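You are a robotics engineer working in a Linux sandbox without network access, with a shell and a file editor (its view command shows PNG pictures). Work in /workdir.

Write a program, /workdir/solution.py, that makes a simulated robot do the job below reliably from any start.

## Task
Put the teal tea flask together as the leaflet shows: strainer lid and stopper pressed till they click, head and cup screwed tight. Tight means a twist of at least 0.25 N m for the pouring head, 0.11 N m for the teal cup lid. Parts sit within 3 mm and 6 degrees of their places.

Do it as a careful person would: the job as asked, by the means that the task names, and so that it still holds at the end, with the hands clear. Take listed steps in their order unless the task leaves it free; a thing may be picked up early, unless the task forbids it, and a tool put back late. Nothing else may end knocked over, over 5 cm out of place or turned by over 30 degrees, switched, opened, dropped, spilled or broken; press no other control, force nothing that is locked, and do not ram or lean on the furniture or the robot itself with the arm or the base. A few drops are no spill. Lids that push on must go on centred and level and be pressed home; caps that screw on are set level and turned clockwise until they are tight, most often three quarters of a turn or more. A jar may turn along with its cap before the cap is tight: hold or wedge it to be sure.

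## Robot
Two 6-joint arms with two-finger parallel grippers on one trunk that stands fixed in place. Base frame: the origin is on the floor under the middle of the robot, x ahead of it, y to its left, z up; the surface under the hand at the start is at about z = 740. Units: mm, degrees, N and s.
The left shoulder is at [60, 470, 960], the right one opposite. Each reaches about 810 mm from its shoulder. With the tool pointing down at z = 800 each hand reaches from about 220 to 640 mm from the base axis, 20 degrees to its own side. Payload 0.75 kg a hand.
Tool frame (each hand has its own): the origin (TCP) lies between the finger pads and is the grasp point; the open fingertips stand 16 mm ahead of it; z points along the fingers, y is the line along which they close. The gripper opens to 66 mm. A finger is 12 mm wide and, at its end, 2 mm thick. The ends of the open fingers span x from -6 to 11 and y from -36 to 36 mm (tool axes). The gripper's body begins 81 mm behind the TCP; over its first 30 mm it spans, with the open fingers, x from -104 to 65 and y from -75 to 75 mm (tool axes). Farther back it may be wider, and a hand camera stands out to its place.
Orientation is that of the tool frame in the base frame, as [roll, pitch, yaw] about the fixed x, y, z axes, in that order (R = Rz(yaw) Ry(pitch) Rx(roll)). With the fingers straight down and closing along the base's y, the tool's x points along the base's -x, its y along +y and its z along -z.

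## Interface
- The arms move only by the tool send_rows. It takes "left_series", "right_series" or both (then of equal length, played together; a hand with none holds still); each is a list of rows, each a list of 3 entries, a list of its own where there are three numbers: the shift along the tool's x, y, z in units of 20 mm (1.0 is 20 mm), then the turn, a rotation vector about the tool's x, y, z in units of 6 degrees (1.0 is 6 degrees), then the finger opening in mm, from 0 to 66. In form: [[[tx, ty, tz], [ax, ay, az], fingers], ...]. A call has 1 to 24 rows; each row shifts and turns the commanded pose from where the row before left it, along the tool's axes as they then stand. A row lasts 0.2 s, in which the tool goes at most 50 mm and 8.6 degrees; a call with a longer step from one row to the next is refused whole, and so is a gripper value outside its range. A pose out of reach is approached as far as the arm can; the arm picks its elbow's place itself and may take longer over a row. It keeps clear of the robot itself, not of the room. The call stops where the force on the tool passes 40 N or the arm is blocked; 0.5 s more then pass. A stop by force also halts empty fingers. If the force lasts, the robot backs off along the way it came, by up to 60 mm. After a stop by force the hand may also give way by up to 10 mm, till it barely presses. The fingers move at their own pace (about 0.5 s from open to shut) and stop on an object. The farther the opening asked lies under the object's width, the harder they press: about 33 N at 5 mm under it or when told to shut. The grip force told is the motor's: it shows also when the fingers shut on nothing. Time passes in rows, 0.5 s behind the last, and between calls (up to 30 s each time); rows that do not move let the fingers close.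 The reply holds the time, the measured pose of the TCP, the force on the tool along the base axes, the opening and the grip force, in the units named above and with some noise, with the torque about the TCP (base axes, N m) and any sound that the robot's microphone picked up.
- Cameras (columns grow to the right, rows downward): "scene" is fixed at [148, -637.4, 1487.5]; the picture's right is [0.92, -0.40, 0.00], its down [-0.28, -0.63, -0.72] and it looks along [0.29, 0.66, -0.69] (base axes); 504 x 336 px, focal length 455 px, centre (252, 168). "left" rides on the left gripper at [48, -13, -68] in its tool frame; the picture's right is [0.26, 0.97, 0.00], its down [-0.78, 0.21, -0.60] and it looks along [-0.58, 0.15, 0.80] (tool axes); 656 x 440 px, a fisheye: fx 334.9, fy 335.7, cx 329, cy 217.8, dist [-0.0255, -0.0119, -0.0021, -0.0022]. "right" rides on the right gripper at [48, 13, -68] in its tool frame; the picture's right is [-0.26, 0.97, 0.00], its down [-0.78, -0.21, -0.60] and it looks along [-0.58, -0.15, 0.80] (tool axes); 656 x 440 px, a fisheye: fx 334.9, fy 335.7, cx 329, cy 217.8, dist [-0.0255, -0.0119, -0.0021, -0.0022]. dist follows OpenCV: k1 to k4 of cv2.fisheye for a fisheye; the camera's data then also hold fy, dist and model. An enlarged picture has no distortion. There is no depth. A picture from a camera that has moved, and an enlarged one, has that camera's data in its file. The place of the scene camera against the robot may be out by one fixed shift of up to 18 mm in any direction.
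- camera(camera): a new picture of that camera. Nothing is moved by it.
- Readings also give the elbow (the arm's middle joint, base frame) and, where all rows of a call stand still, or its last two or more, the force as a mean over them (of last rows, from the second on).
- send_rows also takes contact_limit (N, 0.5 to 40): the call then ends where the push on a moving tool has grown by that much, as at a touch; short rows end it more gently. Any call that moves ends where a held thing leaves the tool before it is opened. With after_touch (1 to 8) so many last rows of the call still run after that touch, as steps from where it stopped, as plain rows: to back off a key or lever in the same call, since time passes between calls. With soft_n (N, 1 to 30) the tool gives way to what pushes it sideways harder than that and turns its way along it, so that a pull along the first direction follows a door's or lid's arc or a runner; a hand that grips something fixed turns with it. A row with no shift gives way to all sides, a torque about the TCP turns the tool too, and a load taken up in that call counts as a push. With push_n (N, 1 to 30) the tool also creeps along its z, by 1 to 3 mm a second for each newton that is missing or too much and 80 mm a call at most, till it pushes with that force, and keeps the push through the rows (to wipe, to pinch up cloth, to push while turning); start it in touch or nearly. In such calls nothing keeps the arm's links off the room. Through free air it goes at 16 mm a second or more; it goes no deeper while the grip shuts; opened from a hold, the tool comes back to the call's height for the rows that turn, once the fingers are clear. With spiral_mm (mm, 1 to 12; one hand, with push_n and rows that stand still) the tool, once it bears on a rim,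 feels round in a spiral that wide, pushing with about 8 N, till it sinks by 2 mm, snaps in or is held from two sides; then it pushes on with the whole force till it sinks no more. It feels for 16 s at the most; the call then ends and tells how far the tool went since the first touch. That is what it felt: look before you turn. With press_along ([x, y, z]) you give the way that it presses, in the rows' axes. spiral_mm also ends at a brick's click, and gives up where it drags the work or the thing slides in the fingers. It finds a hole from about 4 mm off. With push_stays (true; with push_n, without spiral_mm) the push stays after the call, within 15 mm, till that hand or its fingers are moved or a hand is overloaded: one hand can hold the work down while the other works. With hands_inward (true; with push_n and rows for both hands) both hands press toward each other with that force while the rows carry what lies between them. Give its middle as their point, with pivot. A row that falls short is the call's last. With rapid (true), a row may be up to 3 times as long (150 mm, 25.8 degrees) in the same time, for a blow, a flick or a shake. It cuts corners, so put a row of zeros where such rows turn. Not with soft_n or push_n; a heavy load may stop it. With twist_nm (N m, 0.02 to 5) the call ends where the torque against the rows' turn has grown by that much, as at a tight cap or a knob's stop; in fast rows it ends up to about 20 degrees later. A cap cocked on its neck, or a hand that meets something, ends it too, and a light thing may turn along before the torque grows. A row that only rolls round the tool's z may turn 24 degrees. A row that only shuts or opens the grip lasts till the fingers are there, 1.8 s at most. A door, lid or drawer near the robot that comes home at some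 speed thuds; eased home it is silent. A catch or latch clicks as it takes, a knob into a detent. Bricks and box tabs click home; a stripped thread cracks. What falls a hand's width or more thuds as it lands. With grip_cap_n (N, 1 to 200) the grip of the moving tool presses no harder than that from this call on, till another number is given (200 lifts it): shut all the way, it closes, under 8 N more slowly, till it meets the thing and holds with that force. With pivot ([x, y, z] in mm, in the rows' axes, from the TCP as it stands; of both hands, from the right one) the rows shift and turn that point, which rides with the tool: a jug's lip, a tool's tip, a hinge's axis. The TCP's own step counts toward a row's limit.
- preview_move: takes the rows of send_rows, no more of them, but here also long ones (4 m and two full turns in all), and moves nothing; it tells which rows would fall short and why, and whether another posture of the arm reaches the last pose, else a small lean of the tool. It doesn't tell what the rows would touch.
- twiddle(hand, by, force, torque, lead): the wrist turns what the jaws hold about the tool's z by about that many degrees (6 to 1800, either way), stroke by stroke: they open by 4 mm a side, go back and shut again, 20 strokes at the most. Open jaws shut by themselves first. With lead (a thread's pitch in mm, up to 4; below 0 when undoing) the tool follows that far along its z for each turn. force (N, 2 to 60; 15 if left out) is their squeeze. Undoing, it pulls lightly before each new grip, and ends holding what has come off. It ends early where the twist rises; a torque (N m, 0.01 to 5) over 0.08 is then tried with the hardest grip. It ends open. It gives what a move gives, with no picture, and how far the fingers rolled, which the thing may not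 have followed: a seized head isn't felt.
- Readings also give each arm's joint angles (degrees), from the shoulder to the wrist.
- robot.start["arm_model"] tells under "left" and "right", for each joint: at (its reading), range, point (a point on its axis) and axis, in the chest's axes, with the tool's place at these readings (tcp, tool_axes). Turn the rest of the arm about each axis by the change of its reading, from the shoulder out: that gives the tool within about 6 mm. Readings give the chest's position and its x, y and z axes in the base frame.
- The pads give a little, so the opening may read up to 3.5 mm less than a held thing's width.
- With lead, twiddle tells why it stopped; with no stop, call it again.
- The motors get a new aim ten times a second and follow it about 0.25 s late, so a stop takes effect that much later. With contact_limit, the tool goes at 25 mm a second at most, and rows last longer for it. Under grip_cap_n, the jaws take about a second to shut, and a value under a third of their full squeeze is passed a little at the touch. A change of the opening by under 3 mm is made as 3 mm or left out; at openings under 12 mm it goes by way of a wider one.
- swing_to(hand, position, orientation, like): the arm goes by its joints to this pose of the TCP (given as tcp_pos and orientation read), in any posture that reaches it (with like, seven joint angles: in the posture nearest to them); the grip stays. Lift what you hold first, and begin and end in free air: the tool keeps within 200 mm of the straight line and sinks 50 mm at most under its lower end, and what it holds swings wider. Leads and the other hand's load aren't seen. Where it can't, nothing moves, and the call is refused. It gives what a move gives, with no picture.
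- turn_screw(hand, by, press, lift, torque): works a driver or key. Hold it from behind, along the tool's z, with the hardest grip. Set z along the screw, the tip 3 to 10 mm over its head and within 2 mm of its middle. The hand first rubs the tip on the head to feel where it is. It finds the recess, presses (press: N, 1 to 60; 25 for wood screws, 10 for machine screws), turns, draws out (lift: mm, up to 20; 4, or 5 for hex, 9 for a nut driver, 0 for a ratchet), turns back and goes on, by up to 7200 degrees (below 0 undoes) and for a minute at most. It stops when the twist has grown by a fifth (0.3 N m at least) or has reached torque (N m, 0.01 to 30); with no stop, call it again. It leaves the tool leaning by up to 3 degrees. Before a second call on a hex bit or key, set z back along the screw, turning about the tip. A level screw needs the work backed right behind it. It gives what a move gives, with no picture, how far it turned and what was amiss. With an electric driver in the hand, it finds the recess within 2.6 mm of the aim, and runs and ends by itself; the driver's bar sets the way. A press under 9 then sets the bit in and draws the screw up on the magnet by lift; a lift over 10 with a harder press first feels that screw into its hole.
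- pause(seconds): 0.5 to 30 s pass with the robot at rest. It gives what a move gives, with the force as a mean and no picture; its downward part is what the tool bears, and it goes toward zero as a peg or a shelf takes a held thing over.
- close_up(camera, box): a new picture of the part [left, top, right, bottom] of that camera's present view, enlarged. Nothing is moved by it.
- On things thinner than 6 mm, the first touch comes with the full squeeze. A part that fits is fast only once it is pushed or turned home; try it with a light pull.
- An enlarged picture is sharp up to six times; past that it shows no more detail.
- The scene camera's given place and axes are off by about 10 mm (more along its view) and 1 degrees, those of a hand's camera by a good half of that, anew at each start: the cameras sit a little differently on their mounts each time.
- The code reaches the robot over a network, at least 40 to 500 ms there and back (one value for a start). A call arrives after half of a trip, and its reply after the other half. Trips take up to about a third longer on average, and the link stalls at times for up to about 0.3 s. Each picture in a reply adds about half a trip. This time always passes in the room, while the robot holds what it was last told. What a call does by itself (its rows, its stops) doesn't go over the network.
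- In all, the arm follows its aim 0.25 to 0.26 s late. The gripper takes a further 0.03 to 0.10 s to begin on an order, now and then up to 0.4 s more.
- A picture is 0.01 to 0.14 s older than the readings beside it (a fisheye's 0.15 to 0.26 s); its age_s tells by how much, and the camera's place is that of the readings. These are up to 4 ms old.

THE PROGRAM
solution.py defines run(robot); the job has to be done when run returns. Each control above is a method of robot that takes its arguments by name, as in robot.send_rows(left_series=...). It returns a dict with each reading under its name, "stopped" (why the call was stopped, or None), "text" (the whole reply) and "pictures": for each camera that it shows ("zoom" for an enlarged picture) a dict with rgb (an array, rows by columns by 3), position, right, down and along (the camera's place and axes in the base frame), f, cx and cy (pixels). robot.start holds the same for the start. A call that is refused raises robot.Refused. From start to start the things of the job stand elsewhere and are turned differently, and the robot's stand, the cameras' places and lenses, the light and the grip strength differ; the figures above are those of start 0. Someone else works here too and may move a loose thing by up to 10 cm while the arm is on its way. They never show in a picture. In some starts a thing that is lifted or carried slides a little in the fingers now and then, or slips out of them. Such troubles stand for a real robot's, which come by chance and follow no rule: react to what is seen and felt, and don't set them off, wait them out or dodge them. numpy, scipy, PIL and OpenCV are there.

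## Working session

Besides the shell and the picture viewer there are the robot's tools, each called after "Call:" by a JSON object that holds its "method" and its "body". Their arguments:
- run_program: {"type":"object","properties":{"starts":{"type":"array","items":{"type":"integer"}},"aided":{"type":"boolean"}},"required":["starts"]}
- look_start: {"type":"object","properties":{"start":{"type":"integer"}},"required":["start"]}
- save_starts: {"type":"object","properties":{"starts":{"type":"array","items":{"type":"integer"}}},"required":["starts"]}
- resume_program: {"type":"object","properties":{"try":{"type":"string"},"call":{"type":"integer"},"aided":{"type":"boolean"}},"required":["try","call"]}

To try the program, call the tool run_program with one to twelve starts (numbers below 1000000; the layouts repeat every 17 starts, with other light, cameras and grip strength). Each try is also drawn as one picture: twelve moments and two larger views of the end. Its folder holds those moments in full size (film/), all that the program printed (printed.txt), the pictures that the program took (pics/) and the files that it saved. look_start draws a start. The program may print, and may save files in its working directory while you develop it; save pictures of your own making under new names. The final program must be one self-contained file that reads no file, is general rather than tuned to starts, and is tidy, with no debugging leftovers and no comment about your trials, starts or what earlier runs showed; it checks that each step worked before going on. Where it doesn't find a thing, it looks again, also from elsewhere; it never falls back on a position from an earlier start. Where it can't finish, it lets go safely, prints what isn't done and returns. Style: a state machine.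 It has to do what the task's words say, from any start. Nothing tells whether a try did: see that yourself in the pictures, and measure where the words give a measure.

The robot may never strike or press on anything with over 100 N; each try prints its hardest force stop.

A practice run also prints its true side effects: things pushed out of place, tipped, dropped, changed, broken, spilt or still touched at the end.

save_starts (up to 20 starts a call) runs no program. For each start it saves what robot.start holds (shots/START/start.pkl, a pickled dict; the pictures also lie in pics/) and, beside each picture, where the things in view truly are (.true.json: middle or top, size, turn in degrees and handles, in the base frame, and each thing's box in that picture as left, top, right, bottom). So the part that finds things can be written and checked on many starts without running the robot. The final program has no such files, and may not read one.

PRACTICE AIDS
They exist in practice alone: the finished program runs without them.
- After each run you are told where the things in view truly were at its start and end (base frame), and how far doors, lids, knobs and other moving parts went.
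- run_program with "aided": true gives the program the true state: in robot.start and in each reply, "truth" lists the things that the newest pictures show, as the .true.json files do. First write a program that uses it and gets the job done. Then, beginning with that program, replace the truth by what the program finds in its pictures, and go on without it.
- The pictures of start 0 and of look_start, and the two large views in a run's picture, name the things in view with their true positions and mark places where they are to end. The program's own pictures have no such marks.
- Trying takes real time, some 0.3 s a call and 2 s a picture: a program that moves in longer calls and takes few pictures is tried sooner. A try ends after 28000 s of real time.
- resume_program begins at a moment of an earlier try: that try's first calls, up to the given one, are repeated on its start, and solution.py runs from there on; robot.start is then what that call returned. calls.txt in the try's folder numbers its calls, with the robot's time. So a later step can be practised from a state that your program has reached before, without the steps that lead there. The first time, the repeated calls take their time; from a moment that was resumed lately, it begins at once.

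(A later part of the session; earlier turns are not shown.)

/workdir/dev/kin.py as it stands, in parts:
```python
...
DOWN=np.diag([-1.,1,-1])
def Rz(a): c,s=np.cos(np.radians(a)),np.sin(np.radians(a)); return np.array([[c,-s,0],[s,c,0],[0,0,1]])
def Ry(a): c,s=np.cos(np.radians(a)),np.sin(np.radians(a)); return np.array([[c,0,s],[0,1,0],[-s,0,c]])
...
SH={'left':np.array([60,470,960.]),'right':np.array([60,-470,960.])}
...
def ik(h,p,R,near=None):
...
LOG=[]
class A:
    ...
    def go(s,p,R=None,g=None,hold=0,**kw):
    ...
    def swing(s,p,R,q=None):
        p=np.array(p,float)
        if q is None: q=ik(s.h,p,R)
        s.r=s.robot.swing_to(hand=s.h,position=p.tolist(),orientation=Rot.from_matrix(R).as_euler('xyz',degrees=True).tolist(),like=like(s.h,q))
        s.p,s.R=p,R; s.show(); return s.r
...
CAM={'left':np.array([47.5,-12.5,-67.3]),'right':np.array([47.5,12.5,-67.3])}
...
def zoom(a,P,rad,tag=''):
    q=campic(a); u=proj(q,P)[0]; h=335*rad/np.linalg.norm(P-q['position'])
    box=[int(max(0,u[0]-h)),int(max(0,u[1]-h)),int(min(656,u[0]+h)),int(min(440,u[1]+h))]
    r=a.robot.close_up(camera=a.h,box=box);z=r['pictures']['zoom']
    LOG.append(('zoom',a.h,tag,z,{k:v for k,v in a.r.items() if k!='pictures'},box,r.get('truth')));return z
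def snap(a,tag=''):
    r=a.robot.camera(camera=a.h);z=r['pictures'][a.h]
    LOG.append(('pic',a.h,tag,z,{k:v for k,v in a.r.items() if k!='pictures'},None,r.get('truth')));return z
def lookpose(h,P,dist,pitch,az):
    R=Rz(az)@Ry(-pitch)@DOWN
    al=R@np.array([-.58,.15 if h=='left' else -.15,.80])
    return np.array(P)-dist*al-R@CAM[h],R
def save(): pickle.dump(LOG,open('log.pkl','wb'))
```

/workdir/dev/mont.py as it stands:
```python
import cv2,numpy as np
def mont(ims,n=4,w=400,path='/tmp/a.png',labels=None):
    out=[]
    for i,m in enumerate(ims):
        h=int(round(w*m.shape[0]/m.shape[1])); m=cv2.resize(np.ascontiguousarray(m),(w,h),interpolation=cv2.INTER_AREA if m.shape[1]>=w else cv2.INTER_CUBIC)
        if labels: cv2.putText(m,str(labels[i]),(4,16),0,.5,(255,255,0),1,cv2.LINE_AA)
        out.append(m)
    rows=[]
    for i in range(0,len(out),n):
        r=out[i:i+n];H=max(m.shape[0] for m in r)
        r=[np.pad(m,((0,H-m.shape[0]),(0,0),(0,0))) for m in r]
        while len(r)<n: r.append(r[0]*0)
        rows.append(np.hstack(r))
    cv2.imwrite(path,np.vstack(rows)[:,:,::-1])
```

View /tmp/a.png

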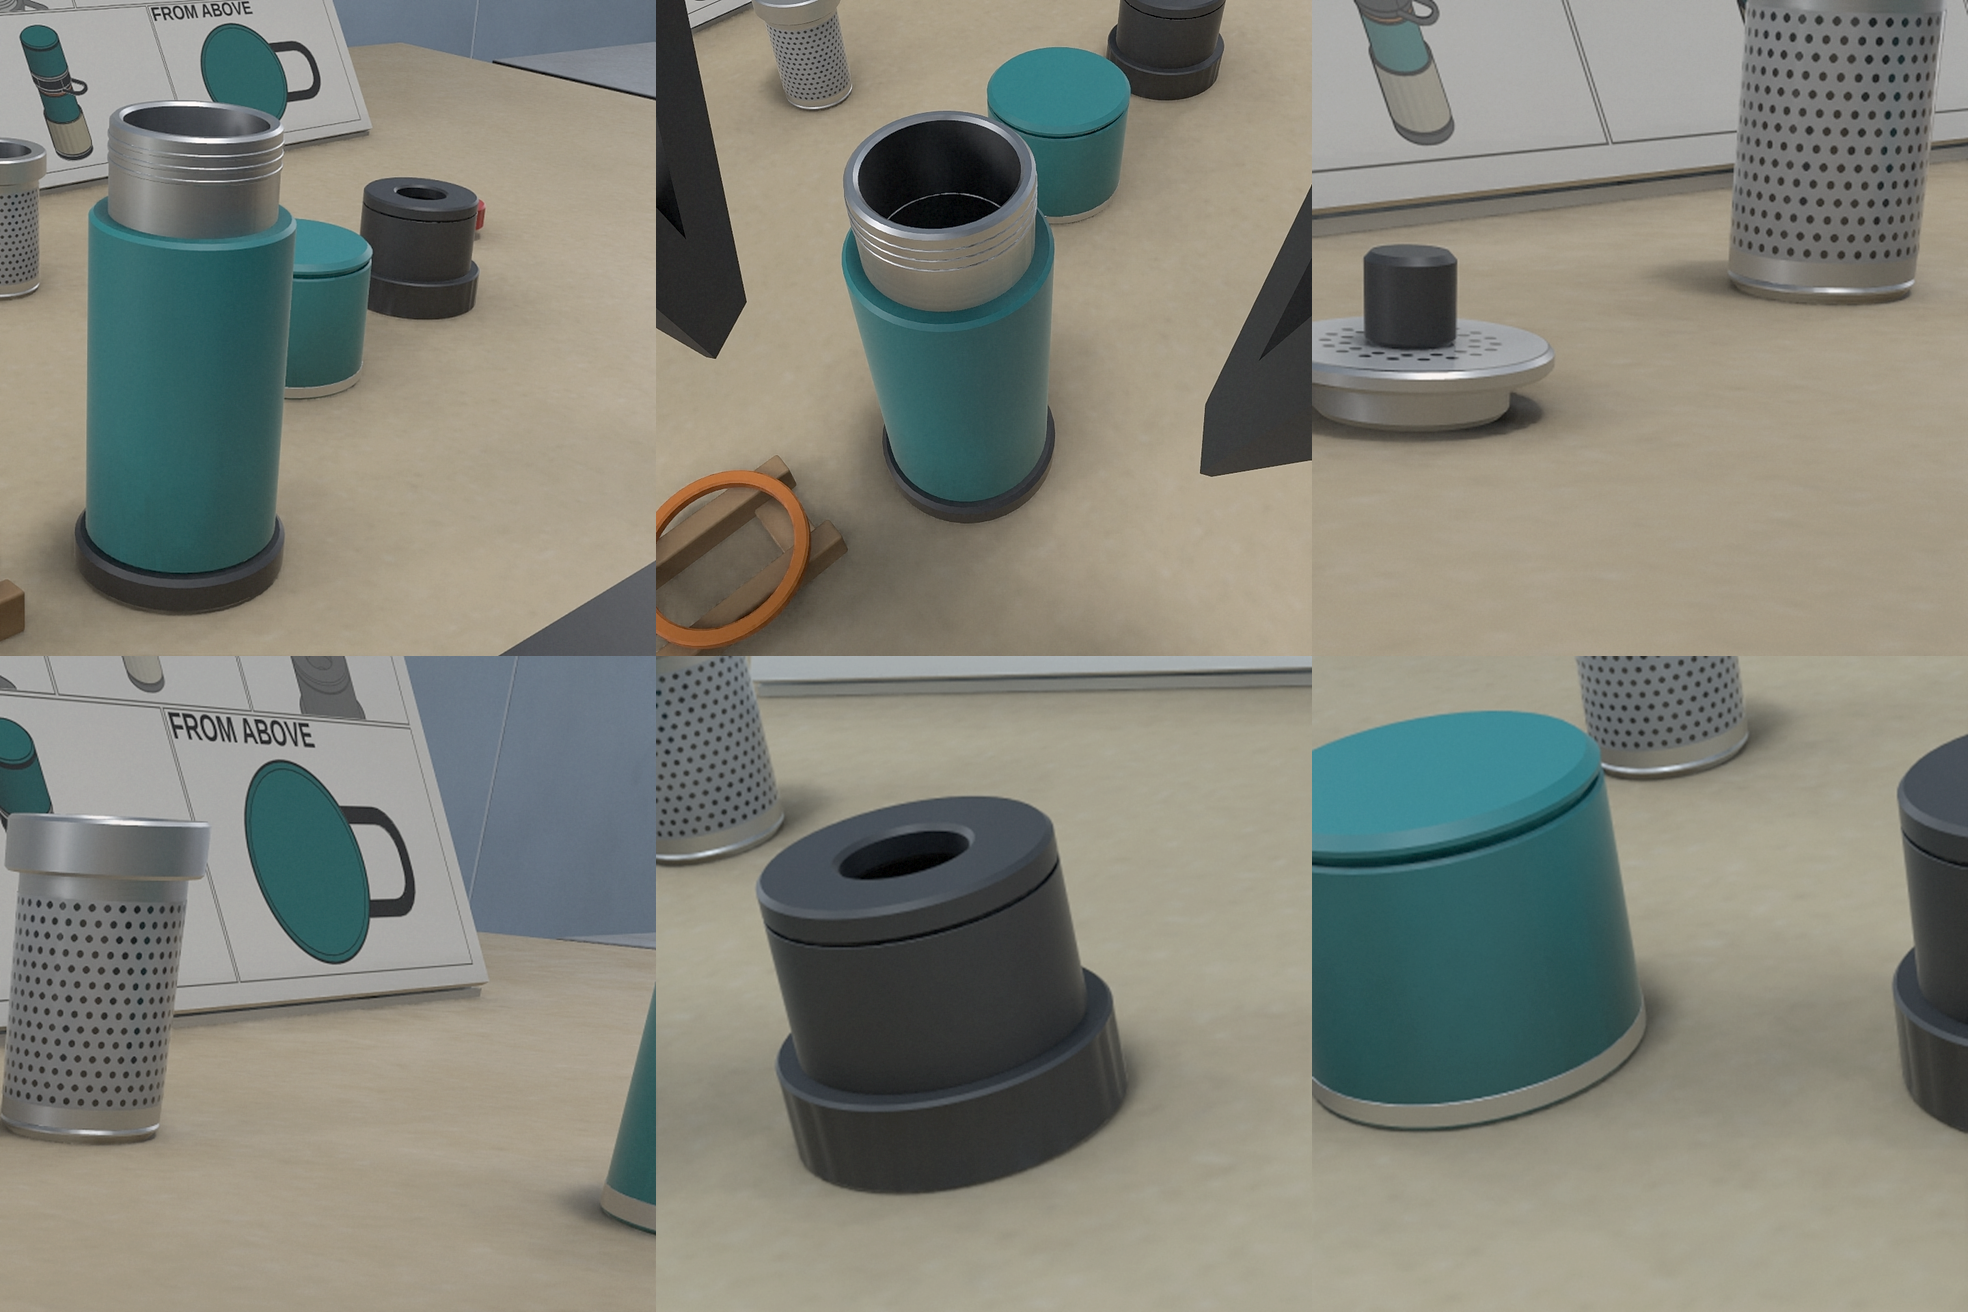

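```bash
cd /workdir; cat > dev/vis0.py <<'EOF'
import numpy as np, cv2
from scipy.spatial.transform import Rotation
from scipy.ndimage import gaussian_filter1d
UP=np.array([0.,0,1])
def unit(v): return v/np.linalg.norm(v,axis=-1,keepdims=True)
def turn(v): return Rotation.from_rotvec(v).as_matrix()
class Shape:
    def __init__(s,profile,marks=()):
        s.rz=np.array(profile,float); s.marks=list(marks)
        d=np.roll(s.rz,-1,0)-s.rz
        s.normal=unit(np.c_[d[:,1],-d[:,0]]); s.step=d
        s.height=s.rz[:,1].max(); s.radius=s.rz[:,0].max()
        b=np.roll(d,1,0); s.convex=b[:,0]*d[:,1]-b[:,1]*d[:,0]>1e-9
class Solid:
    def __init__(s,shape,foot,axis=UP):
        s.shape=shape; s.foot=np.array(foot,float); s.axis=unit(np.array(axis,float))
    @property
    def middle(s): return s.foot+s.axis*s.shape.height/2
    def frame(s):
        a=unit(np.cross(s.axis,[1,0,0] if abs(s.axis[0])<.8 else [0,1,0])); return np.c_[a,np.cross(s.axis,a),s.axis]
    def moved(s,d):
        F=s.frame(); ax=turn(F[:,:2]@d[3:5])@s.axis
        return Solid(s.shape,s.middle+d[:3]-ax*s.shape.height/2,ax)
    def hides(s,eye,P,gap=.35):
        F=s.frame(); o=(P-s.foot)@F; d=(eye-P)@F; L=np.linalg.norm(d,axis=1,keepdims=True); d=d/L
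        sh=s.shape; use=(sh.rz[:,0]>0)|(sh.step[:,0]!=0)
        r0,z0=sh.rz[use].T; dr,dz=sh.step[use].T; flat=np.abs(dz)<1e-6
        ox,oy,oz=o.T[:,:,None]; dx,dy,dzz=d.T[:,:,None]
        with np.errstate(all='ignore'):
            t=(z0[flat]-oz)/dzz; u=(np.hypot(ox+t*dx,oy+t*dy)-r0[flat])/dr[flat]
            hit=((t>gap)&(t<L)&(u>0)&(u<1)).any(1)
            k=dr[~flat]/dz[~flat]; g=r0[~flat]+k*(oz-z0[~flat])
            a=dx*dx+dy*dy-(k*dzz)**2; b=ox*dx+oy*dy-g*k*dzz; c=ox*ox+oy*oy-g*g
            q=np.sqrt(b*b-a*c)
            for t in((-b+q)/a,(-b-q)/a):
                u=(oz+t*dzz-z0[~flat])/dz[~flat]
                hit|=((t>gap)&(t<L)&(u>0)&(u<1)).any(1)
        return hit
    def contour(s,eye,gap=1.5):
        F=s.frame(); c=(eye-s.foot)@F; sh=s.shape; rho=np.hypot(c[0],c[1]); a0=np.arctan2(c[1],c[0])
        P,T,K=[],[],[]
        for i,(r,z) in enumerate(sh.rz):
            n0,n1=sh.normal[i-1],sh.normal[i]
            if r>0 and (sh.convex[i] or i in sh.marks):
                a=np.linspace(0,2*np.pi,int(2*np.pi*r/gap)+4,endpoint=False); h=rho*np.cos(a-a0)-r
                f0=n0[0]*h+n0[1]*(c[2]-z)>0; f1=n1[0]*h+n1[1]*(c[2]-z)>0
                keep=(f0|f1) if i in sh.marks else f0!=f1
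                a=a[keep]
                P.append(np.c_[r*np.cos(a),r*np.sin(a),0*a+z]); T.append(np.c_[-np.sin(a),np.cos(a),0*a]*np.where(f0[keep],1,-1)[:,None]); K.append(np.c_[0*a+i,0*a,(f0!=f1)[keep]])
            if n1[0]>.3 and np.hypot(*sh.step[i])>2.5:
                w=(r-n1[1]*(c[2]-z)/n1[0])/max(rho,1e-6)
                if abs(w)<1:
                    n=int(np.hypot(*sh.step[i])/gap)+1; u=(np.arange(n)+.5)/n; rr,zz=(sh.rz[i]+u[:,None]*sh.step[i]).T
                    for sg in(1,-1):
                        a=a0+sg*np.arccos(w); e=np.array([np.cos(a),np.sin(a)])
                        P.append(np.c_[rr[:,None]*e,zz]); T.append(np.tile(-sg*unit(np.r_[sh.step[i,0]*e,sh.step[i,1]]),(n,1))); K.append(np.c_[0*u+i,u,0*u+1])
        P=np.vstack(P)@F.T+s.foot; T=np.vstack(T)@F.T; K=np.vstack(K)
        ok=~s.hides(eye,P)
        return P[ok],T[ok],K[ok]
class View:
    def __init__(s,pic):
        s.pic=pic; s.eye=np.array(pic['position'],float); s.R=np.array([pic['right'],pic['down'],pic['along']],float)
        s.rgb=pic['rgb']; s.img=cv2.GaussianBlur(np.sqrt(s.rgb.astype(np.float32)+6)*16,(0,0),.8); s.f=pic['f']
    def project(s,P):
        x,y,z=((np.atleast_2d(P)-s.eye)@s.R.T).T; p=s.pic
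        if 'dist' in p:
            r=np.hypot(x,y)+1e-9; th=np.arctan2(r,z); k=p['dist']
            td=th*(1+k[0]*th**2+k[1]*th**4+k[2]*th**6+k[3]*th**8)
            return np.c_[p['cx']+p['f']*td*x/r,p['cy']+p['fy']*td*y/r]-.5
        return np.c_[p['cx']+p['f']*x/z,p['cy']+p['f']*y/z]-.5
    def inside(s,uv,m=3):
        h,w=s.rgb.shape[:2]; return (uv[:,0]>m)&(uv[:,0]<w-1-m)&(uv[:,1]>m)&(uv[:,1]<h-1-m)
    def sample(s,uv,img=None):
        return cv2.remap(s.img if img is None else img,uv[...,0].astype(np.float32),uv[...,1].astype(np.float32),cv2.INTER_LINEAR,borderMode=cv2.BORDER_REPLICATE)
    def edges(s,uv,t,reach):
        n=np.c_[t[:,1],-t[:,0]]; o=np.arange(-reach-2,reach+2.1,.5)
        g=uv[:,None]+o[None,:,None]*n[:,None]
        pr=sum(s.sample(g+k*t[:,None]) for k in(-3,-1.5,0,1.5,3))/5
        e=np.linalg.norm(gaussian_filter1d(pr,1.2,axis=1,order=1),axis=2)*2
        m,l,r=e[:,4:-4],e[:,3:-5],e[:,5:-3]
        peak=(m>l)&(m>=r)&(m>1.5)
        pos=o[4:-4]+.25*(l-r)/np.minimum(l-2*m+r,-1e-6)*peak
        return pos,np.where(peak,m/(m+6),0),n
def measure(view,solid,reach,gap=1.5):
    P,T,K=solid.contour(view.eye,gap); uv=view.project(P); ok=view.inside(uv); P,T,K,uv=P[ok],T[ok],K[ok],uv[ok]
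    t=unit(view.project(P+.05*T)-uv); pos,w,n=view.edges(uv,t,reach)
    F=solid.frame(); D=[np.tile(e,(len(P),1)) for e in np.eye(3)]+[np.cross(F[:,k],P-solid.middle) for k in(0,1)]
    J=np.array([((view.project(P+1e-3*d)-uv)*n).sum(1)*1e3 for d in D]).T
    return P,K,uv,n,J,pos,w
def pull(pos,w,at,sig):
    k=w*np.exp(-.5*((pos-at[:,None])/sig)**2); W=k.sum(1)
    return (k*pos).sum(1)/(W+1e-9), W/(W+.15)*k.max(1)
def search(view,solid,span):
    P,T,K=solid.contour(view.eye,2.5); uv=view.project(P); t=unit(view.project(P+.05*T)-uv); n=np.c_[t[:,1],-t[:,0]]
    k=4; sm=cv2.resize(view.img,None,fx=1/k,fy=1/k,interpolation=cv2.INTER_AREA)
    gx,gy=cv2.Sobel(sm,cv2.CV_32F,1,0)/8,cv2.Sobel(sm,cv2.CV_32F,0,1)/8
    mag=np.sqrt((gx*gx+gy*gy).sum(2)); E=[]
    for a in np.arange(12)*np.pi/12:
        e=np.linalg.norm(gx*np.cos(a)+gy*np.sin(a),axis=2); E.append(np.pad(cv2.GaussianBlur((e/(mag+1e-3))**6*mag/(mag+4),(0,0),.8),400))
    b=np.round(np.arctan2(n[:,1],n[:,0])/np.pi*12).astype(int)%12; c=view.project(solid.middle)[0]; m=int(span/k); best=(-1,)
    for sc in np.arange(.88,1.13,.02):
        q=np.round((c+(uv-c)*sc+.5)/k-.5).astype(int)+400
        S=sum(E[j][y-m:y+m+1,x-m:x+m+1] for (x,y),j in zip(q,b))/len(q)
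        iy,ix=np.unravel_index(S.argmax(),S.shape)
        if S.max()>best[0]: best=(S.max(),sc,np.array([ix-m,iy-m])*k)
    _,sc,d=best; v=(solid.middle-view.eye)@view.R.T; v=np.r_[v[:2]+d*v[2]/view.f,v[2]]/sc
    return solid.moved(np.r_[view.eye+v@view.R-solid.middle,0,0])
def fit(view,solid,tilt=.1,plan=((14,6),(10,4),(8,2.5),(5,1.5),(4,1),(3,.7))):
    a0=solid.axis
    for reach,sig in plan:
        P,K,uv,n,J,pos,w=measure(view,solid,reach); d=np.zeros(5)
        F=solid.frame(); off=np.cross(a0,solid.axis)@F[:,:2]
        for _ in range(5):
            r,k=pull(pos,w,J@d,sig); H=(J.T*k)@J/sig**2/10+np.diag([.01,.01,.01,tilt**-2,tilt**-2])
            d=np.linalg.solve(H,(J.T*k)@r/sig**2/10-np.r_[0,0,0,off]/tilt**2)
        solid=solid.moved(d)
    r,k=pull(pos,w,J@d,1.); solid.score=(k>.15).mean(); solid.rms=np.sqrt((k*(r-J@d)**2).sum()/k.sum())
    return solid
def draw(view,solids,k=1):
    im=cv2.resize((255*(view.rgb/255.)**.75).astype(np.uint8),None,fx=k,fy=k,interpolation=cv2.INTER_CUBIC)
    for s in solids:
        for u in view.project(s.contour(view.eye,1.5)[0]): cv2.circle(im,tuple(int(x) for x in((u+.5)*k-.5)*16),10,(255,0,255),-1,cv2.LINE_AA,4)
    return im
EOF
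cat > dev/shapes0.py <<'EOF'
from vis0 import *
PAR={
'teal flask body':dict(R=29,fz=8,rb=26,sz=100,sc=1.5,rn=21,tz=111,rt=21.3,H=124,c=1,ri=17.5,ci=1),
'grip sleeve':dict(R=29.5,H=50,c=.5,ri=26.7),
'orange seal':dict(R=26,H=4,c=.8,ri=22),
'carry ring':dict(R=27.5,H=6,c=.8,ri=22),
'leaf basket':dict(R=20.5,H=60,rb=16.5,fz=49,c=.8,ri=14.5,ci=.8),
'strainer lid':dict(R=20.5,H=21,rp=14,z0=6,z1=9,rk=6,c=.8),
'pouring head':dict(R=29,H=48,z0=16,ru=24.5,c=1,ri=10,ci=1),
'red stopper':dict(R=15,H=18,rp=9.5,z0=8,c=.8),
'teal cup lid':dict(R=29,H=51,c=1.2,c0=.5,b0=.7,b1=4.5)}
def shape(n,p):
    g=type('o',(),p); R,H,c=g.R,g.H,g.c
    if n=='teal flask body': return Shape([(0,0),(R-.8,0),(R,.8),(R,g.fz-.8),(R-.8,g.fz),(g.rb,g.fz),(g.rb,g.sz-g.sc),(g.rb-g.sc,g.sz),(g.rn,g.sz),(g.rn,g.tz),(g.rt,g.tz+.5),(g.rt,H-c),(g.rt-c,H),(g.ri+g.ci,H),(g.ri,H-g.ci),(g.ri,10),(0,10)],(5,8,14))
    if n in('grip sleeve','orange seal','carry ring'): r=g.ri; return Shape([(r+c,0),(R-c,0),(R,c),(R,H-c),(R-c,H),(r+c,H),(r,H-c),(r,c)],(3,6) if n=='grip sleeve' else ())
    if n=='leaf basket': return Shape([(0,0),(g.rb-c,0),(g.rb,c),(g.rb,g.fz),(R-c,g.fz),(R,g.fz+c),(R,H-c),(R-c,H),(g.ri+g.ci,H),(g.ri,H-g.ci),(g.ri,3),(0,3)],(9,))
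    if n=='strainer lid': return Shape([(0,0),(g.rp-c,0),(g.rp,c),(g.rp,g.z0),(R-c,g.z0),(R,g.z0+c),(R,g.z1-c),(R-c,g.z1),(g.rk,g.z1),(g.rk,H-c),(g.rk-c,H),(0,H)],(8,))
    if n=='pouring head': return Shape([(0,0),(R-c,0),(R,c),(R,g.z0-c),(R-c,g.z0),(g.ru,g.z0),(g.ru,H-c),(g.ru-c,H),(g.ri+g.ci,H),(g.ri,H-g.ci),(g.ri,10),(0,10)],(9,))
    if n=='red stopper': return Shape([(0,0),(g.rp-c,0),(g.rp,c),(g.rp,g.z0),(R-c,g.z0),(R,g.z0+c),(R,H-c),(R-c,H),(0,H)])
    if n=='teal cup lid': return Shape([(0,0),(R-g.c0,0),(R,g.c0),(R,g.b1),(R,H-c),(R-c,H),(0,H)],(3,))
EOF
cat > /tmp/f.py <<'EOF'
import pickle,sys,time
sys.path.insert(0,'dev')
from mont import *
from shapes0 import *
np.set_printoptions(suppress=True,precision=2,linewidth=200)
log=pickle.load(open('runs/004_start0/log.pkl','rb'))
ims=[];out=[]
for i,(n,h,r,z) in enumerate(log):
    T={t['name']:t for t in log[0][2]['truth']+pickle.load(open('shots/0/start.pkl','rb')).get('truth',[])+r['truth']}[n]
    v=View(z); s0=Solid(shape(n,PAR[n]),T['centre'][:2]+[T['foot_top_z'][0]]); t=time.time()
    s=fit(v,search(v,s0,150)); ims.append(draw(v,[s])); out.append((n,z,s.foot,s.axis))
    print(i,n,h,'d',s.middle-s0.middle,'tilt',np.degrees(s.axis[:2]),'%.2f %.2f %.2fs'%(s.score,s.rms,time.time()-t))
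mont(ims,7,280); pickle.dump(out,open('/tmp/fits.pkl','wb'))
EOF
python3 /tmp/f.py
```

```text
0 teal flask body left d [ 2.69  7.15 -5.98] tilt [3.43 1.16] 0.84 0.50 0.23s
1 teal flask body left d [-3.6   4.9   2.93] tilt [ 0.76 -0.52] 0.63 0.44 0.18s
2 teal flask body left d [ 24.86  25.24 -13.35] tilt [2.7  1.04] 0.94 0.45 0.15s
3 grip sleeve left d [ 3.76  2.   -8.77] tilt [2.67 2.06] 0.72 0.54 0.12s
4 grip sleeve left d [-3.39  1.06 -7.68] tilt [2.48 1.81] 0.76 0.49 0.13s
5 grip sleeve left d [23.7  -2.34 10.11] tilt [1.77 4.93] 0.73 0.51 0.12s
6 orange seal left d [ 1.69  7.43 -6.4 ] tilt [3.85 1.2 ] 0.57 0.43 0.10s
7 orange seal left d [-3.88  4.03 -2.43] tilt [4.44 1.09] 0.81 0.42 0.11s
8 orange seal left d [-29.56 -11.25  -9.5 ] tilt [-0.63  0.95] 0.26 0.54 0.10s
9 carry ring left d [  3.51 -11.48  -7.22] tilt [3.08 1.48] 0.95 0.45 0.11s
10 carry ring left d [ -2.38 -13.69  -5.  ] tilt [3.72 1.06] 0.91 0.42 0.11s
11 carry ring left d [  6.81 -15.38  -7.68] tilt [3.9  3.19] 0.92 0.44 0.10s
12 strainer lid left d [ 4.13  3.4  -7.43] tilt [2.74 0.74] 0.74 0.54 0.10s
13 strainer lid left d [ 2.61  4.1  -5.61] tilt [3.57 0.15] 0.81 0.57 0.10s
14 strainer lid left d [  3.37 -25.33  15.78] tilt [-2.85 -0.12] 0.40 0.62 0.10s
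15 leaf basket left d [ 59.92 -42.88  13.99] tilt [0.47 1.08] 0.46 0.31 0.11s
16 leaf basket left d [ 45.41 -30.49  22.58] tilt [0.28 1.22] 0.40 0.37 0.10s
17 teal cup lid right d [-4.7   4.63  7.91] tilt [-3.4 -0.6] 0.88 0.50 0.11s
18 teal cup lid right d [-1.64  5.68  6.75] tilt [-2.81 -0.02] 0.95 0.29 0.11s
19 teal cup lid right d [73.15 25.72 -3.77] tilt [-1.89 -0.29] 0.29 0.43 0.11s
20 pouring head right d [-6.1   0.38 10.5 ] tilt [-3.96 -0.81] 0.77 0.56 0.12s
21 pouring head right d [-0.67  0.78 10.76] tilt [-4.54 -0.64] 0.68 0.50 0.12s
22 pouring head right d [-18.16  -4.57   6.03] tilt [-2.    2.38] 0.72 0.46 0.11s
23 red stopper right d [-6.41 -3.02  9.95] tilt [-4.21 -0.59] 0.74 0.41 0.08s
24 red stopper right d [ 0.52 -0.76  9.43] tilt [-1.44  0.88] 0.92 0.54 0.08s
25 red stopper right d [-31.9   -8.17 -13.41] tilt [-2.51  1.33] 0.64 0.48 0.09s
26 leaf basket right d [-5.99  0.93  8.45] tilt [-2.79  0.32] 0.78 0.40 0.11s
27 leaf basket right d [-15.    15.43  10.29] tilt [-2.35  1.17] 0.74 0.46 0.11s
```

View /tmp/a.png

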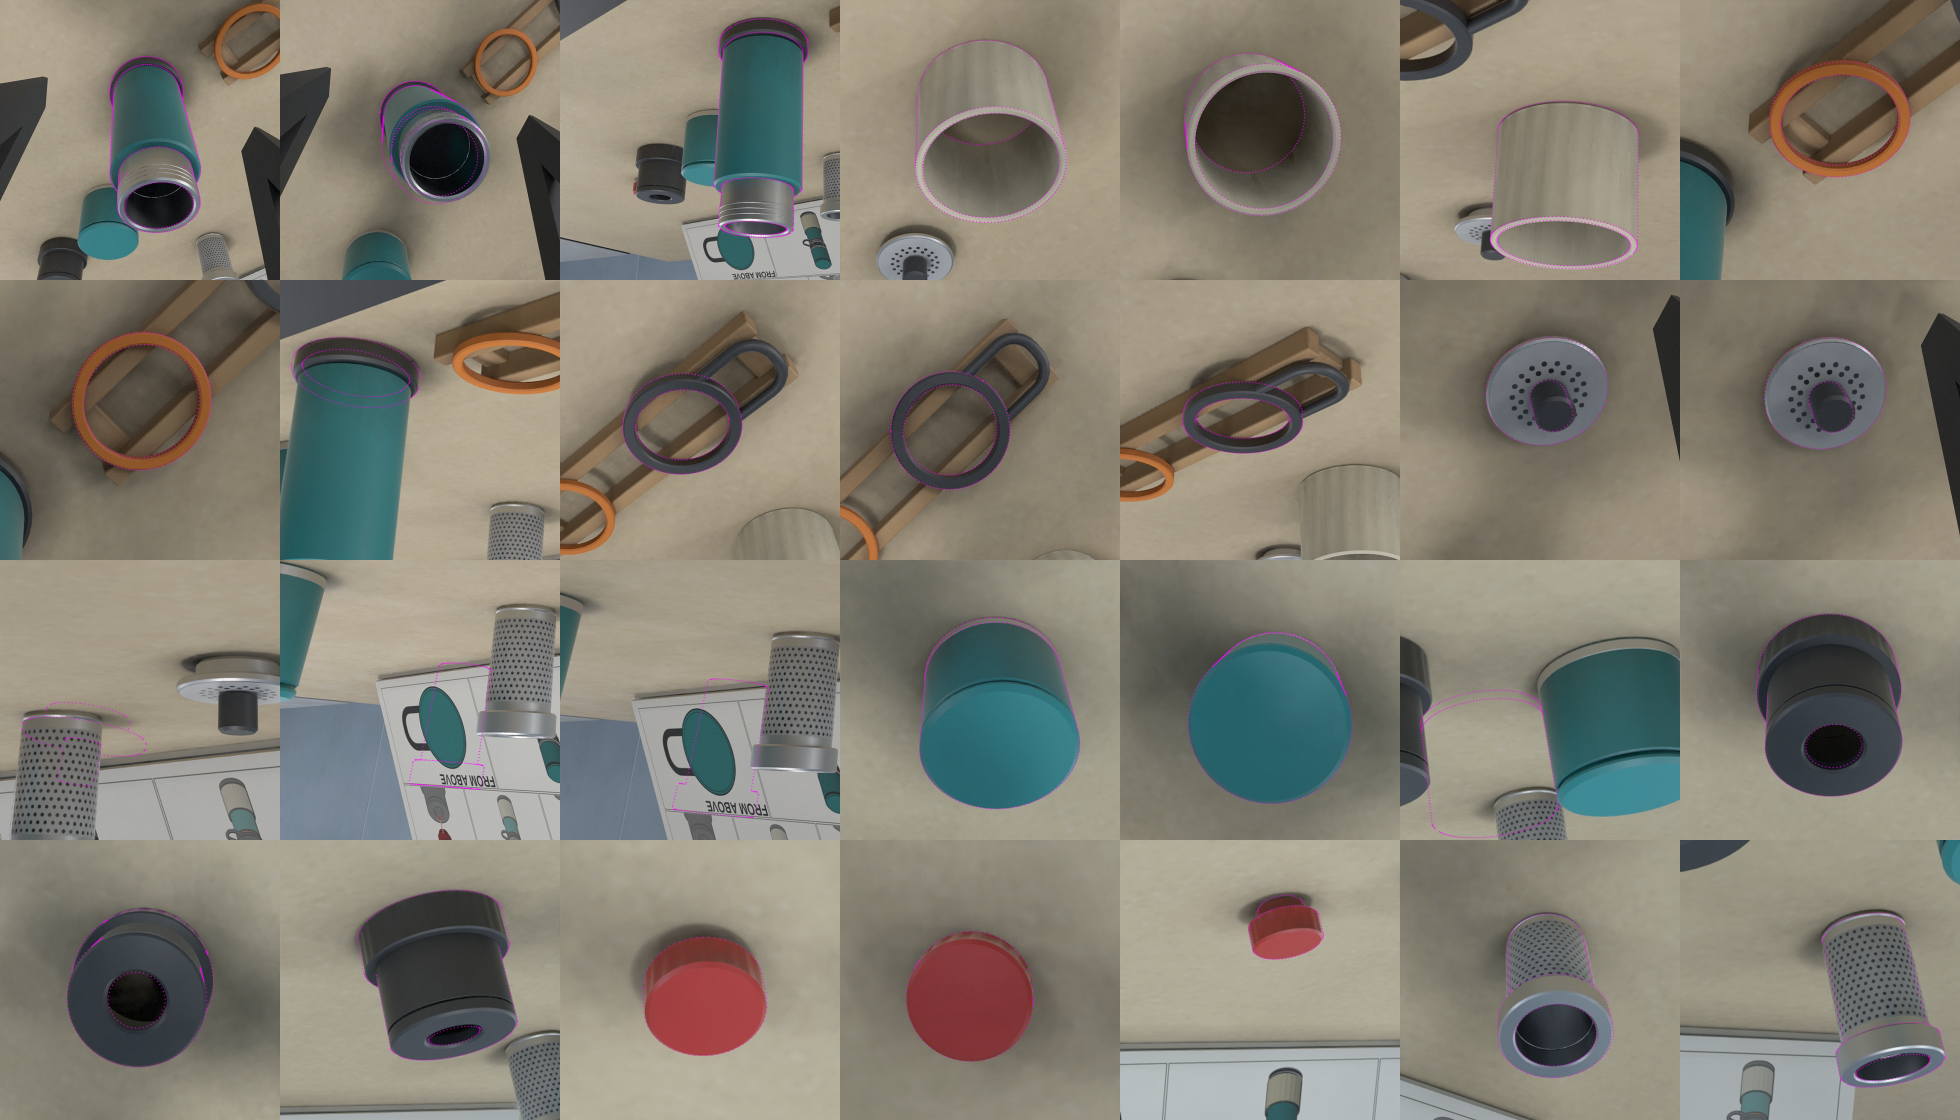

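```bash
cd /workdir; cat dev/kin.py > solution.py; cat >> solution.py <<'EOF'
def run(robot):
    L=A(robot,'left'); Rr=A(robot,'right')
    T={t['name']:t for t in robot.start['truth']}
    for a in (L,Rr): a.quiet=True
    def park(a): a.swing([280,SH[a.h][1]*.85,1020],DOWN)
    def box(a,b,tag):
        r=robot.close_up(camera=a.h,box=b);LOG.append(('zoom',a.h,tag,r['pictures']['zoom'],{k:v for k,v in a.r.items() if k!='pictures'},b,r.get('truth')))
    park(Rr);park(L)
    for a in (L,Rr):
        for g in (30,66):
            a.go(a.p,g=g,hold=4); snap(a,'f%d'%g); box(a,[160,90,500,330],'f%d'%g)
    rng=np.random.default_rng(int(abs(robot.start['left_tcp_pos'][1])*10))
    for a in (L,Rr):
      for n,t in T.items():
        if n in('ring rest','leaflet'): continue
        P=np.array(t['centre'])
        d=P[:2]-SH[a.h][:2]; az=np.degrees(np.arctan2(d[1],d[0]))
        for pitch,yaw in ((0,rng.uniform(-80,80)),(rng.uniform(15,35),0)):
            R=Rz(az+yaw)@Ry(-pitch)@DOWN
            p,R=lookpose(a.h,P,100,pitch,az+yaw); al=(P-p-R@CAM[a.h])/100
            p=p-al*(895-p[2])/-al[2]
            q=ik(a.h,p,R)
            if q is None or not 30<q[2]<130 or abs(q[4])<8 or np.linalg.norm(p[:2]-SH[a.h][:2])<300 or p[0]>560 or p[0]<200: continue
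            try: a.swing(p+[0,0,40],R)
            except (robot.Refused,TypeError) as e: print(e); continue
            a.go(p,hold=2); zoom(a,P,max(t['size'])*.6+30,n); box(a,[70,0,590,400],'wide')
            a.go(p+[0,0,50])
      park(a)
    save()
EOF
```

```text
(no output)
```

Call:
{"method": "run_program", "body": {"starts": [0,2,7,13], "aided": true}}

```text
start 0: the program ran to its end; ended at 141 s after 106 calls; force stops 0; side effects: none; picture: runs/007_start0/film.png
truly, at the start (base frame, mm): teal flask body middle [337.0, 57.0, 802.0], turned -6.0 degrees; grip sleeve middle [463.0, 205.0, 765.0], turned 173.0 degrees; orange seal middle [350.0, 140.0, 754.0], turned -88.0 degrees; carry ring middle [347.0, 240.0, 755.0], turned 92.0 degrees; leaf basket middle [549.0, -13.0, 770.0], turned 101.0 degrees; strainer lid middle [515.0, 114.0, 750.0], turned -171.0 degrees; pouring head middle [443.0, -157.0, 764.0], turned 158.0 degrees; red stopper middle [493.0, -246.0, 749.0], turned -60.0 degrees; teal cup lid middle [417.0, -57.0, 765.0], turned 156.0 degrees; ring rest middle [348.0, 195.0, 746.0], turned -88.0 degrees
truly, at the end (base frame, mm): teal flask body middle [337.0, 57.0, 802.0], turned -6.0 degrees; grip sleeve middle [463.0, 205.0, 765.0], turned 173.0 degrees; orange seal middle [350.0, 140.0, 754.0], turned -88.0 degrees; carry ring middle [347.0, 240.0, 755.0], turned 92.0 degrees; leaf basket middle [549.0, -13.0, 770.0], turned 101.0 degrees; pouring head middle [443.0, -157.0, 764.0], turned 158.0 degrees; red stopper middle [493.0, -246.0, 749.0], turned -60.0 degrees; teal cup lid middle [417.0, -57.0, 765.0], turned 156.0 degrees; ring rest middle [348.0, 195.0, 746.0], turned -88.0 degrees

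start 2: the program ran to its end; ended at 83 s after 101 calls; force stops 0; side effects: none; picture: runs/007_start2/film.png
truly, at the start (base frame, mm): teal flask body middle [510.0, 61.0, 802.0], turned -147.0 degrees; grip sleeve middle [322.0, 182.0, 765.0], turned 143.0 degrees; orange seal middle [438.0, 259.0, 754.0], turned -117.0 degrees; carry ring middle [483.0, 348.0, 755.0], turned 63.0 degrees; leaf basket middle [322.0, 11.0, 770.0], turned 3.0 degrees; strainer lid middle [540.0, 177.0, 750.0], turned -4.0 degrees; pouring head middle [458.0, -31.0, 764.0], turned 18.0 degrees; red stopper middle [365.0, -222.0, 749.0], turned 147.0 degrees; teal cup lid middle [531.0, -253.0, 765.0], turned -44.0 degrees; ring rest middle [463.0, 308.0, 746.0], turned -117.0 degrees
truly, at the end (base frame, mm): teal flask body middle [510.0, 61.0, 802.0], turned -147.0 degrees; grip sleeve middle [322.0, 182.0, 765.0], turned 143.0 degrees; carry ring middle [483.0, 348.0, 755.0], turned 63.0 degrees; leaf basket middle [322.0, 11.0, 770.0], turned 3.0 degrees; strainer lid middle [540.0, 177.0, 750.0], turned -4.0 degrees; pouring head middle [458.0, -31.0, 764.0], turned 18.0 degrees; red stopper middle [365.0, -222.0, 749.0], turned 147.0 degrees; teal cup lid middle [531.0, -253.0, 765.0], turned -44.0 degrees; ring rest middle [463.0, 308.0, 746.0], turned -117.0 degrees

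start 7: the program ran to its end; ended at 110 s after 111 calls; force stops 0; side effects: none; picture: runs/007_start7/film.png
truly, at the start (base frame, mm): teal flask body middle [547.0, -208.0, 802.0], turned 63.0 degrees; grip sleeve middle [556.0, 148.0, 765.0], turned 6.0 degrees; orange seal middle [440.0, 121.0, 754.0], turned -88.0 degrees; carry ring middle [437.0, 220.0, 755.0], turned 92.0 degrees; leaf basket middle [408.0, 25.0, 770.0], turned 85.0 degrees; strainer lid middle [531.0, 14.0, 750.0], turned -149.0 degrees; pouring head middle [335.0, 146.0, 764.0], turned 107.0 degrees; red stopper middle [471.0, -63.0, 749.0], turned 100.0 degrees; teal cup lid middle [250.0, -17.0, 765.0], turned -164.0 degrees; ring rest middle [438.0, 176.0, 746.0], turned -88.0 degrees; leaflet middle [761.0, 24.0, 873.0], turned -95.0 degrees
truly, at the end (base frame, mm): teal flask body middle [547.0, -208.0, 802.0], turned 63.0 degrees; grip sleeve middle [556.0, 148.0, 765.0], turned 6.0 degrees; orange seal middle [440.0, 121.0, 754.0], turned -88.0 degrees; carry ring middle [437.0, 220.0, 755.0], turned 92.0 degrees; leaf basket middle [408.0, 25.0, 770.0], turned 85.0 degrees; strainer lid middle [531.0, 14.0, 750.0], turned -149.0 degrees; pouring head middle [335.0, 146.0, 764.0], turned 107.0 degrees; red stopper middle [471.0, -63.0, 749.0], turned 100.0 degrees; teal cup lid middle [250.0, -17.0, 765.0], turned -164.0 degrees; ring rest middle [438.0, 176.0, 746.0], turned -88.0 degrees

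start 13: the program ran to its end; ended at 89 s after 81 calls; force stops 0; side effects: none; picture: runs/007_start13/film.png
truly, at the start (base frame, mm): teal flask body middle [494.0, -5.0, 802.0], turned -46.0 degrees; grip sleeve middle [495.0, 222.0, 765.0], turned 126.0 degrees; orange seal middle [378.0, 139.0, 754.0], turned -76.0 degrees; carry ring middle [354.0, 236.0, 755.0], turned 104.0 degrees; leaf basket middle [523.0, -261.0, 770.0], turned -136.0 degrees; strainer lid middle [441.0, -178.0, 750.0], turned 115.0 degrees; pouring head middle [267.0, 18.0, 764.0], turned -13.0 degrees; red stopper middle [552.0, -118.0, 749.0], turned 0.0 degrees; teal cup lid middle [258.0, -245.0, 765.0], turned -11.0 degrees; ring rest middle [365.0, 192.0, 746.0], turned -76.0 degrees
truly, at the end (base frame, mm): teal flask body middle [494.0, -5.0, 802.0], turned -46.0 degrees; grip sleeve middle [495.0, 222.0, 765.0], turned 126.0 degrees; orange seal middle [378.0, 139.0, 754.0], turned -76.0 degrees; carry ring middle [354.0, 236.0, 755.0], turned 104.0 degrees; leaf basket middle [523.0, -261.0, 770.0], turned -136.0 degrees; strainer lid middle [441.0, -178.0, 750.0], turned 115.0 degrees; pouring head middle [267.0, 18.0, 764.0], turned -13.0 degrees; red stopper middle [552.0, -118.0, 749.0], turned 0.0 degrees; teal cup lid middle [258.0, -245.0, 765.0], turned -11.0 degrees; ring rest middle [365.0, 192.0, 746.0], turned -76.0 degrees
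```

```bash
cd /workdir; cat > /tmp/f.py <<'EOF'
import pickle,sys,time,json
sys.path.insert(0,'dev')
from mont import *
from shapes0 import *
np.set_printoptions(suppress=True,precision=2,linewidth=200)
out=[]
for st in (0,2,7,13):
    T={t['name']:t for c in('scene','left','right') for t in json.load(open(f'shots/{st}/pics/000_{c}.true.json'))['things']}
    log=[e for e in pickle.load(open(f'runs/007_start{st}/log.pkl','rb')) if e[0]=='zoom' and e[2] in PAR]
    for e in log:
        n=e[2];v=View(e[3]); s0=Solid(shape(n,PAR[n]),T[n]['centre'][:2]+[T[n]['foot_top_z'][0]])
        s=fit(v,search(v,s0,200)); out.append((n,e[3],s.foot,s.axis,s.score,st,e[1],e[4],s0.foot))
old=pickle.load(open('/tmp/fits.pkl','rb'))
for i,o in enumerate(old):
    if i not in(1,8,14,15,16,19): out.append(o+(.8,0,None,None,None))
pickle.dump(out,open('dev/fits.pkl','wb'))
for n in PAR: print(n,[round(float(o[4]),2) for o in out if o[0]==n])
EOF
python3 /tmp/f.py; cat > dev/calshape.py <<'EOF'
import pickle,sys
sys.path.insert(0,'dev')
from mont import *
from shapes0 import *
np.set_printoptions(suppress=True,precision=2,linewidth=200)
def calib(n,data,fixed,par):
    par=dict(par); keys=[k for k in par if k not in fixed]; p0=np.array([par[k] for k in keys])
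    V=[View(d[1]) for d in data]; S=[(d[2],d[3]) for d in data]
    for reach,sig in((10,4),(8,3),(8,2),(6,1.5),(5,1),(4,.8),(4,.7),(4,.7)):
        sh=shape(n,par); D=[]
        for k in keys:
            q=dict(par);q[k]+=1e-3; D.append((shape(n,q).rz-sh.rz)*1e3)
        H=np.eye(len(keys))*1.;g=-(np.array([par[k] for k in keys])-p0)*1.;keep=[]
        for v,(f,a) in zip(V,S):
            s=Solid(sh,f,a);P,K,uv,nn,J,pos,w=measure(v,s,reach)
            i=K[:,0].astype(int);u=K[:,1:2]; rad=P-s.foot; rad=unit(rad-np.outer(rad@s.axis,s.axis))
            Js=[]
            for d in D:
                dd=d[i]*(1-u)+d[(i+1)%len(d)]*u
                Js.append(((v.project(P+1e-3*(dd[:,:1]*rad+dd[:,1:]*s.axis))-uv)*nn).sum(1)*1e3)
            Js=np.array(Js).T; r,k=pull(pos,w,0*pos[:,0],sig); k=k/sig**2/4
            A=(J.T*k)@J+np.diag([.01,.01,.01,100,100]);B=(J.T*k)@Js;b=(J.T*k)@r
            H+=(Js.T*k)@Js-B.T@np.linalg.solve(A,B); g+=(Js.T*k)@r-B.T@np.linalg.solve(A,b); keep.append((s,A,B,b))
        d=np.linalg.solve(H,g)
        for k,x in zip(keys,d): par[k]+=x
        S=[]
        for v,(s,A,B,b) in zip(V,keep):
            s=s.moved(np.linalg.solve(A,b-B@d)); s=fit(v,Solid(shape(n,par),s.foot,s.axis),plan=((reach,sig),)); S.append((s.foot,s.axis))
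    sd=np.sqrt(np.diag(np.linalg.inv(H)))
    F=[fit(v,Solid(shape(n,par),*s),plan=((4,.7),)) for v,s in zip(V,S)]
    print(n,' '.join('%s=%.2f(%.2f)'%(k,par[k],e) for k,e in zip(keys,sd)),'score %.2f rms %.2f'%(np.mean([f.score for f in F]),np.mean([f.rms for f in F])))
    return par,V,F
if __name__=='__main__':
    out=pickle.load(open('dev/fits.pkl','rb'));new={}
    for n in PAR:
        new[n],V,F=calib(n,[o for o in out if o[0]==n and o[4]>.6],['R'],PAR[n])
    pickle.dump(new,open('dev/par.pkl','wb'))
EOF
python3 dev/calshape.py
```

```text
teal flask body [0.88, 0.9, 0.85, 0.81, 0.87, 0.91, 0.92, 0.87, 0.96, 0.8, 0.8]
grip sleeve [0.82, 0.34, 0.78, 0.84, 0.77, 0.62, 0.92, 0.8, 0.8, 0.8]
orange seal [0.59, 0.62, 0.4, 0.63, 0.53, 0.6, 0.8, 0.8]
carry ring [0.94, 0.95, 0.94, 0.94, 0.8, 0.8, 0.8]
leaf basket [0.79, 0.79, 0.77, 0.8, 0.77, 0.81, 0.77, 0.73, 0.68, 0.81, 0.8, 0.8]
strainer lid [0.73, 0.71, 0.8, 0.75, 0.77, 0.76, 0.76, 0.72, 0.81, 0.78, 0.8, 0.8]
pouring head [0.77, 0.77, 0.72, 0.81, 0.78, 0.8, 0.81, 0.8, 0.8, 0.8, 0.8]
red stopper [0.47, 0.85, 0.77, 0.78, 0.74, 0.86, 0.72, 0.82, 0.8, 0.8, 0.8]
teal cup lid [0.98, 0.95, 0.88, 0.93, 0.92, 0.8, 0.8]
teal flask body fz=9.51(0.10) rb=25.95(0.04) sz=100.79(0.19) sc=1.40(0.12) rn=21.27(0.05) tz=111.08(0.59) rt=21.45(0.05) H=124.80(0.22) c=1.21(0.13) ri=17.82(0.05) ci=0.90(0.07) score 0.95 rms 0.36
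grip sleeve H=49.85(0.14) c=0.87(0.07) ri=26.38(0.02) score 0.92 rms 0.23
orange seal H=4.13(0.89) c=0.55(0.45) ri=21.70(0.04) score 0.97 rms 0.25
carry ring H=5.77(0.17) c=0.63(0.12) ri=21.88(0.05) score 0.93 rms 0.30
leaf basket H=59.91(0.16) rb=16.61(0.03) fz=49.57(0.11) c=0.68(0.09) ri=14.54(0.03) ci=0.80(0.07) score 0.83 rms 0.37
strainer lid H=20.93(0.20) rp=14.15(0.26) z0=5.69(0.21) z1=9.21(0.20) rk=6.43(0.02) c=0.85(0.12) score 0.87 rms 0.38
pouring head H=48.93(0.14) z0=17.21(0.19) ru=24.91(0.02) c=1.19(0.08) ri=10.89(0.02) ci=1.08(0.08) score 0.96 rms 0.30
red stopper H=18.33(0.57) rp=10.09(0.17) z0=6.62(0.23) c=0.82(0.31) score 0.94 rms 0.28
teal cup lid H=50.87(0.71) c=2.23(0.27) c0=0.50(1.00) b0=0.70(1.00) b1=4.61(0.71) score 0.96 rms 0.30
```

```bash
cd /workdir; cat > /tmp/f.py <<'EOF'
import pickle,sys
sys.path.insert(0,'dev')
from mont import *
from shapes0 import *
par=pickle.load(open('dev/par.pkl','rb'));out=pickle.load(open('dev/fits.pkl','rb'));ims=[]
for n,j in (('teal flask body',0),('leaf basket',1),('strainer lid',1),('teal cup lid',1),('grip sleeve',0),('red stopper',3)):
    o=[o for o in out if o[0]==n][j]; v=View(o[1]); s=fit(v,Solid(shape(n,par[n]),o[2],o[3])); im=draw(v,[s],3)
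    u=v.project(s.contour(v.eye)[0])*3; c=(u.min(0)+u.max(0))/2; h=(u.max(0)-u.min(0)).max()/2+20
    ims.append(cv2.getRectSubPix(im,(int(2*h),int(2*h)),tuple(map(float,c)))[::-1,::-1])
mont(ims,3,600)
EOF
python3 /tmp/f.py
```

```text
(no output)
```

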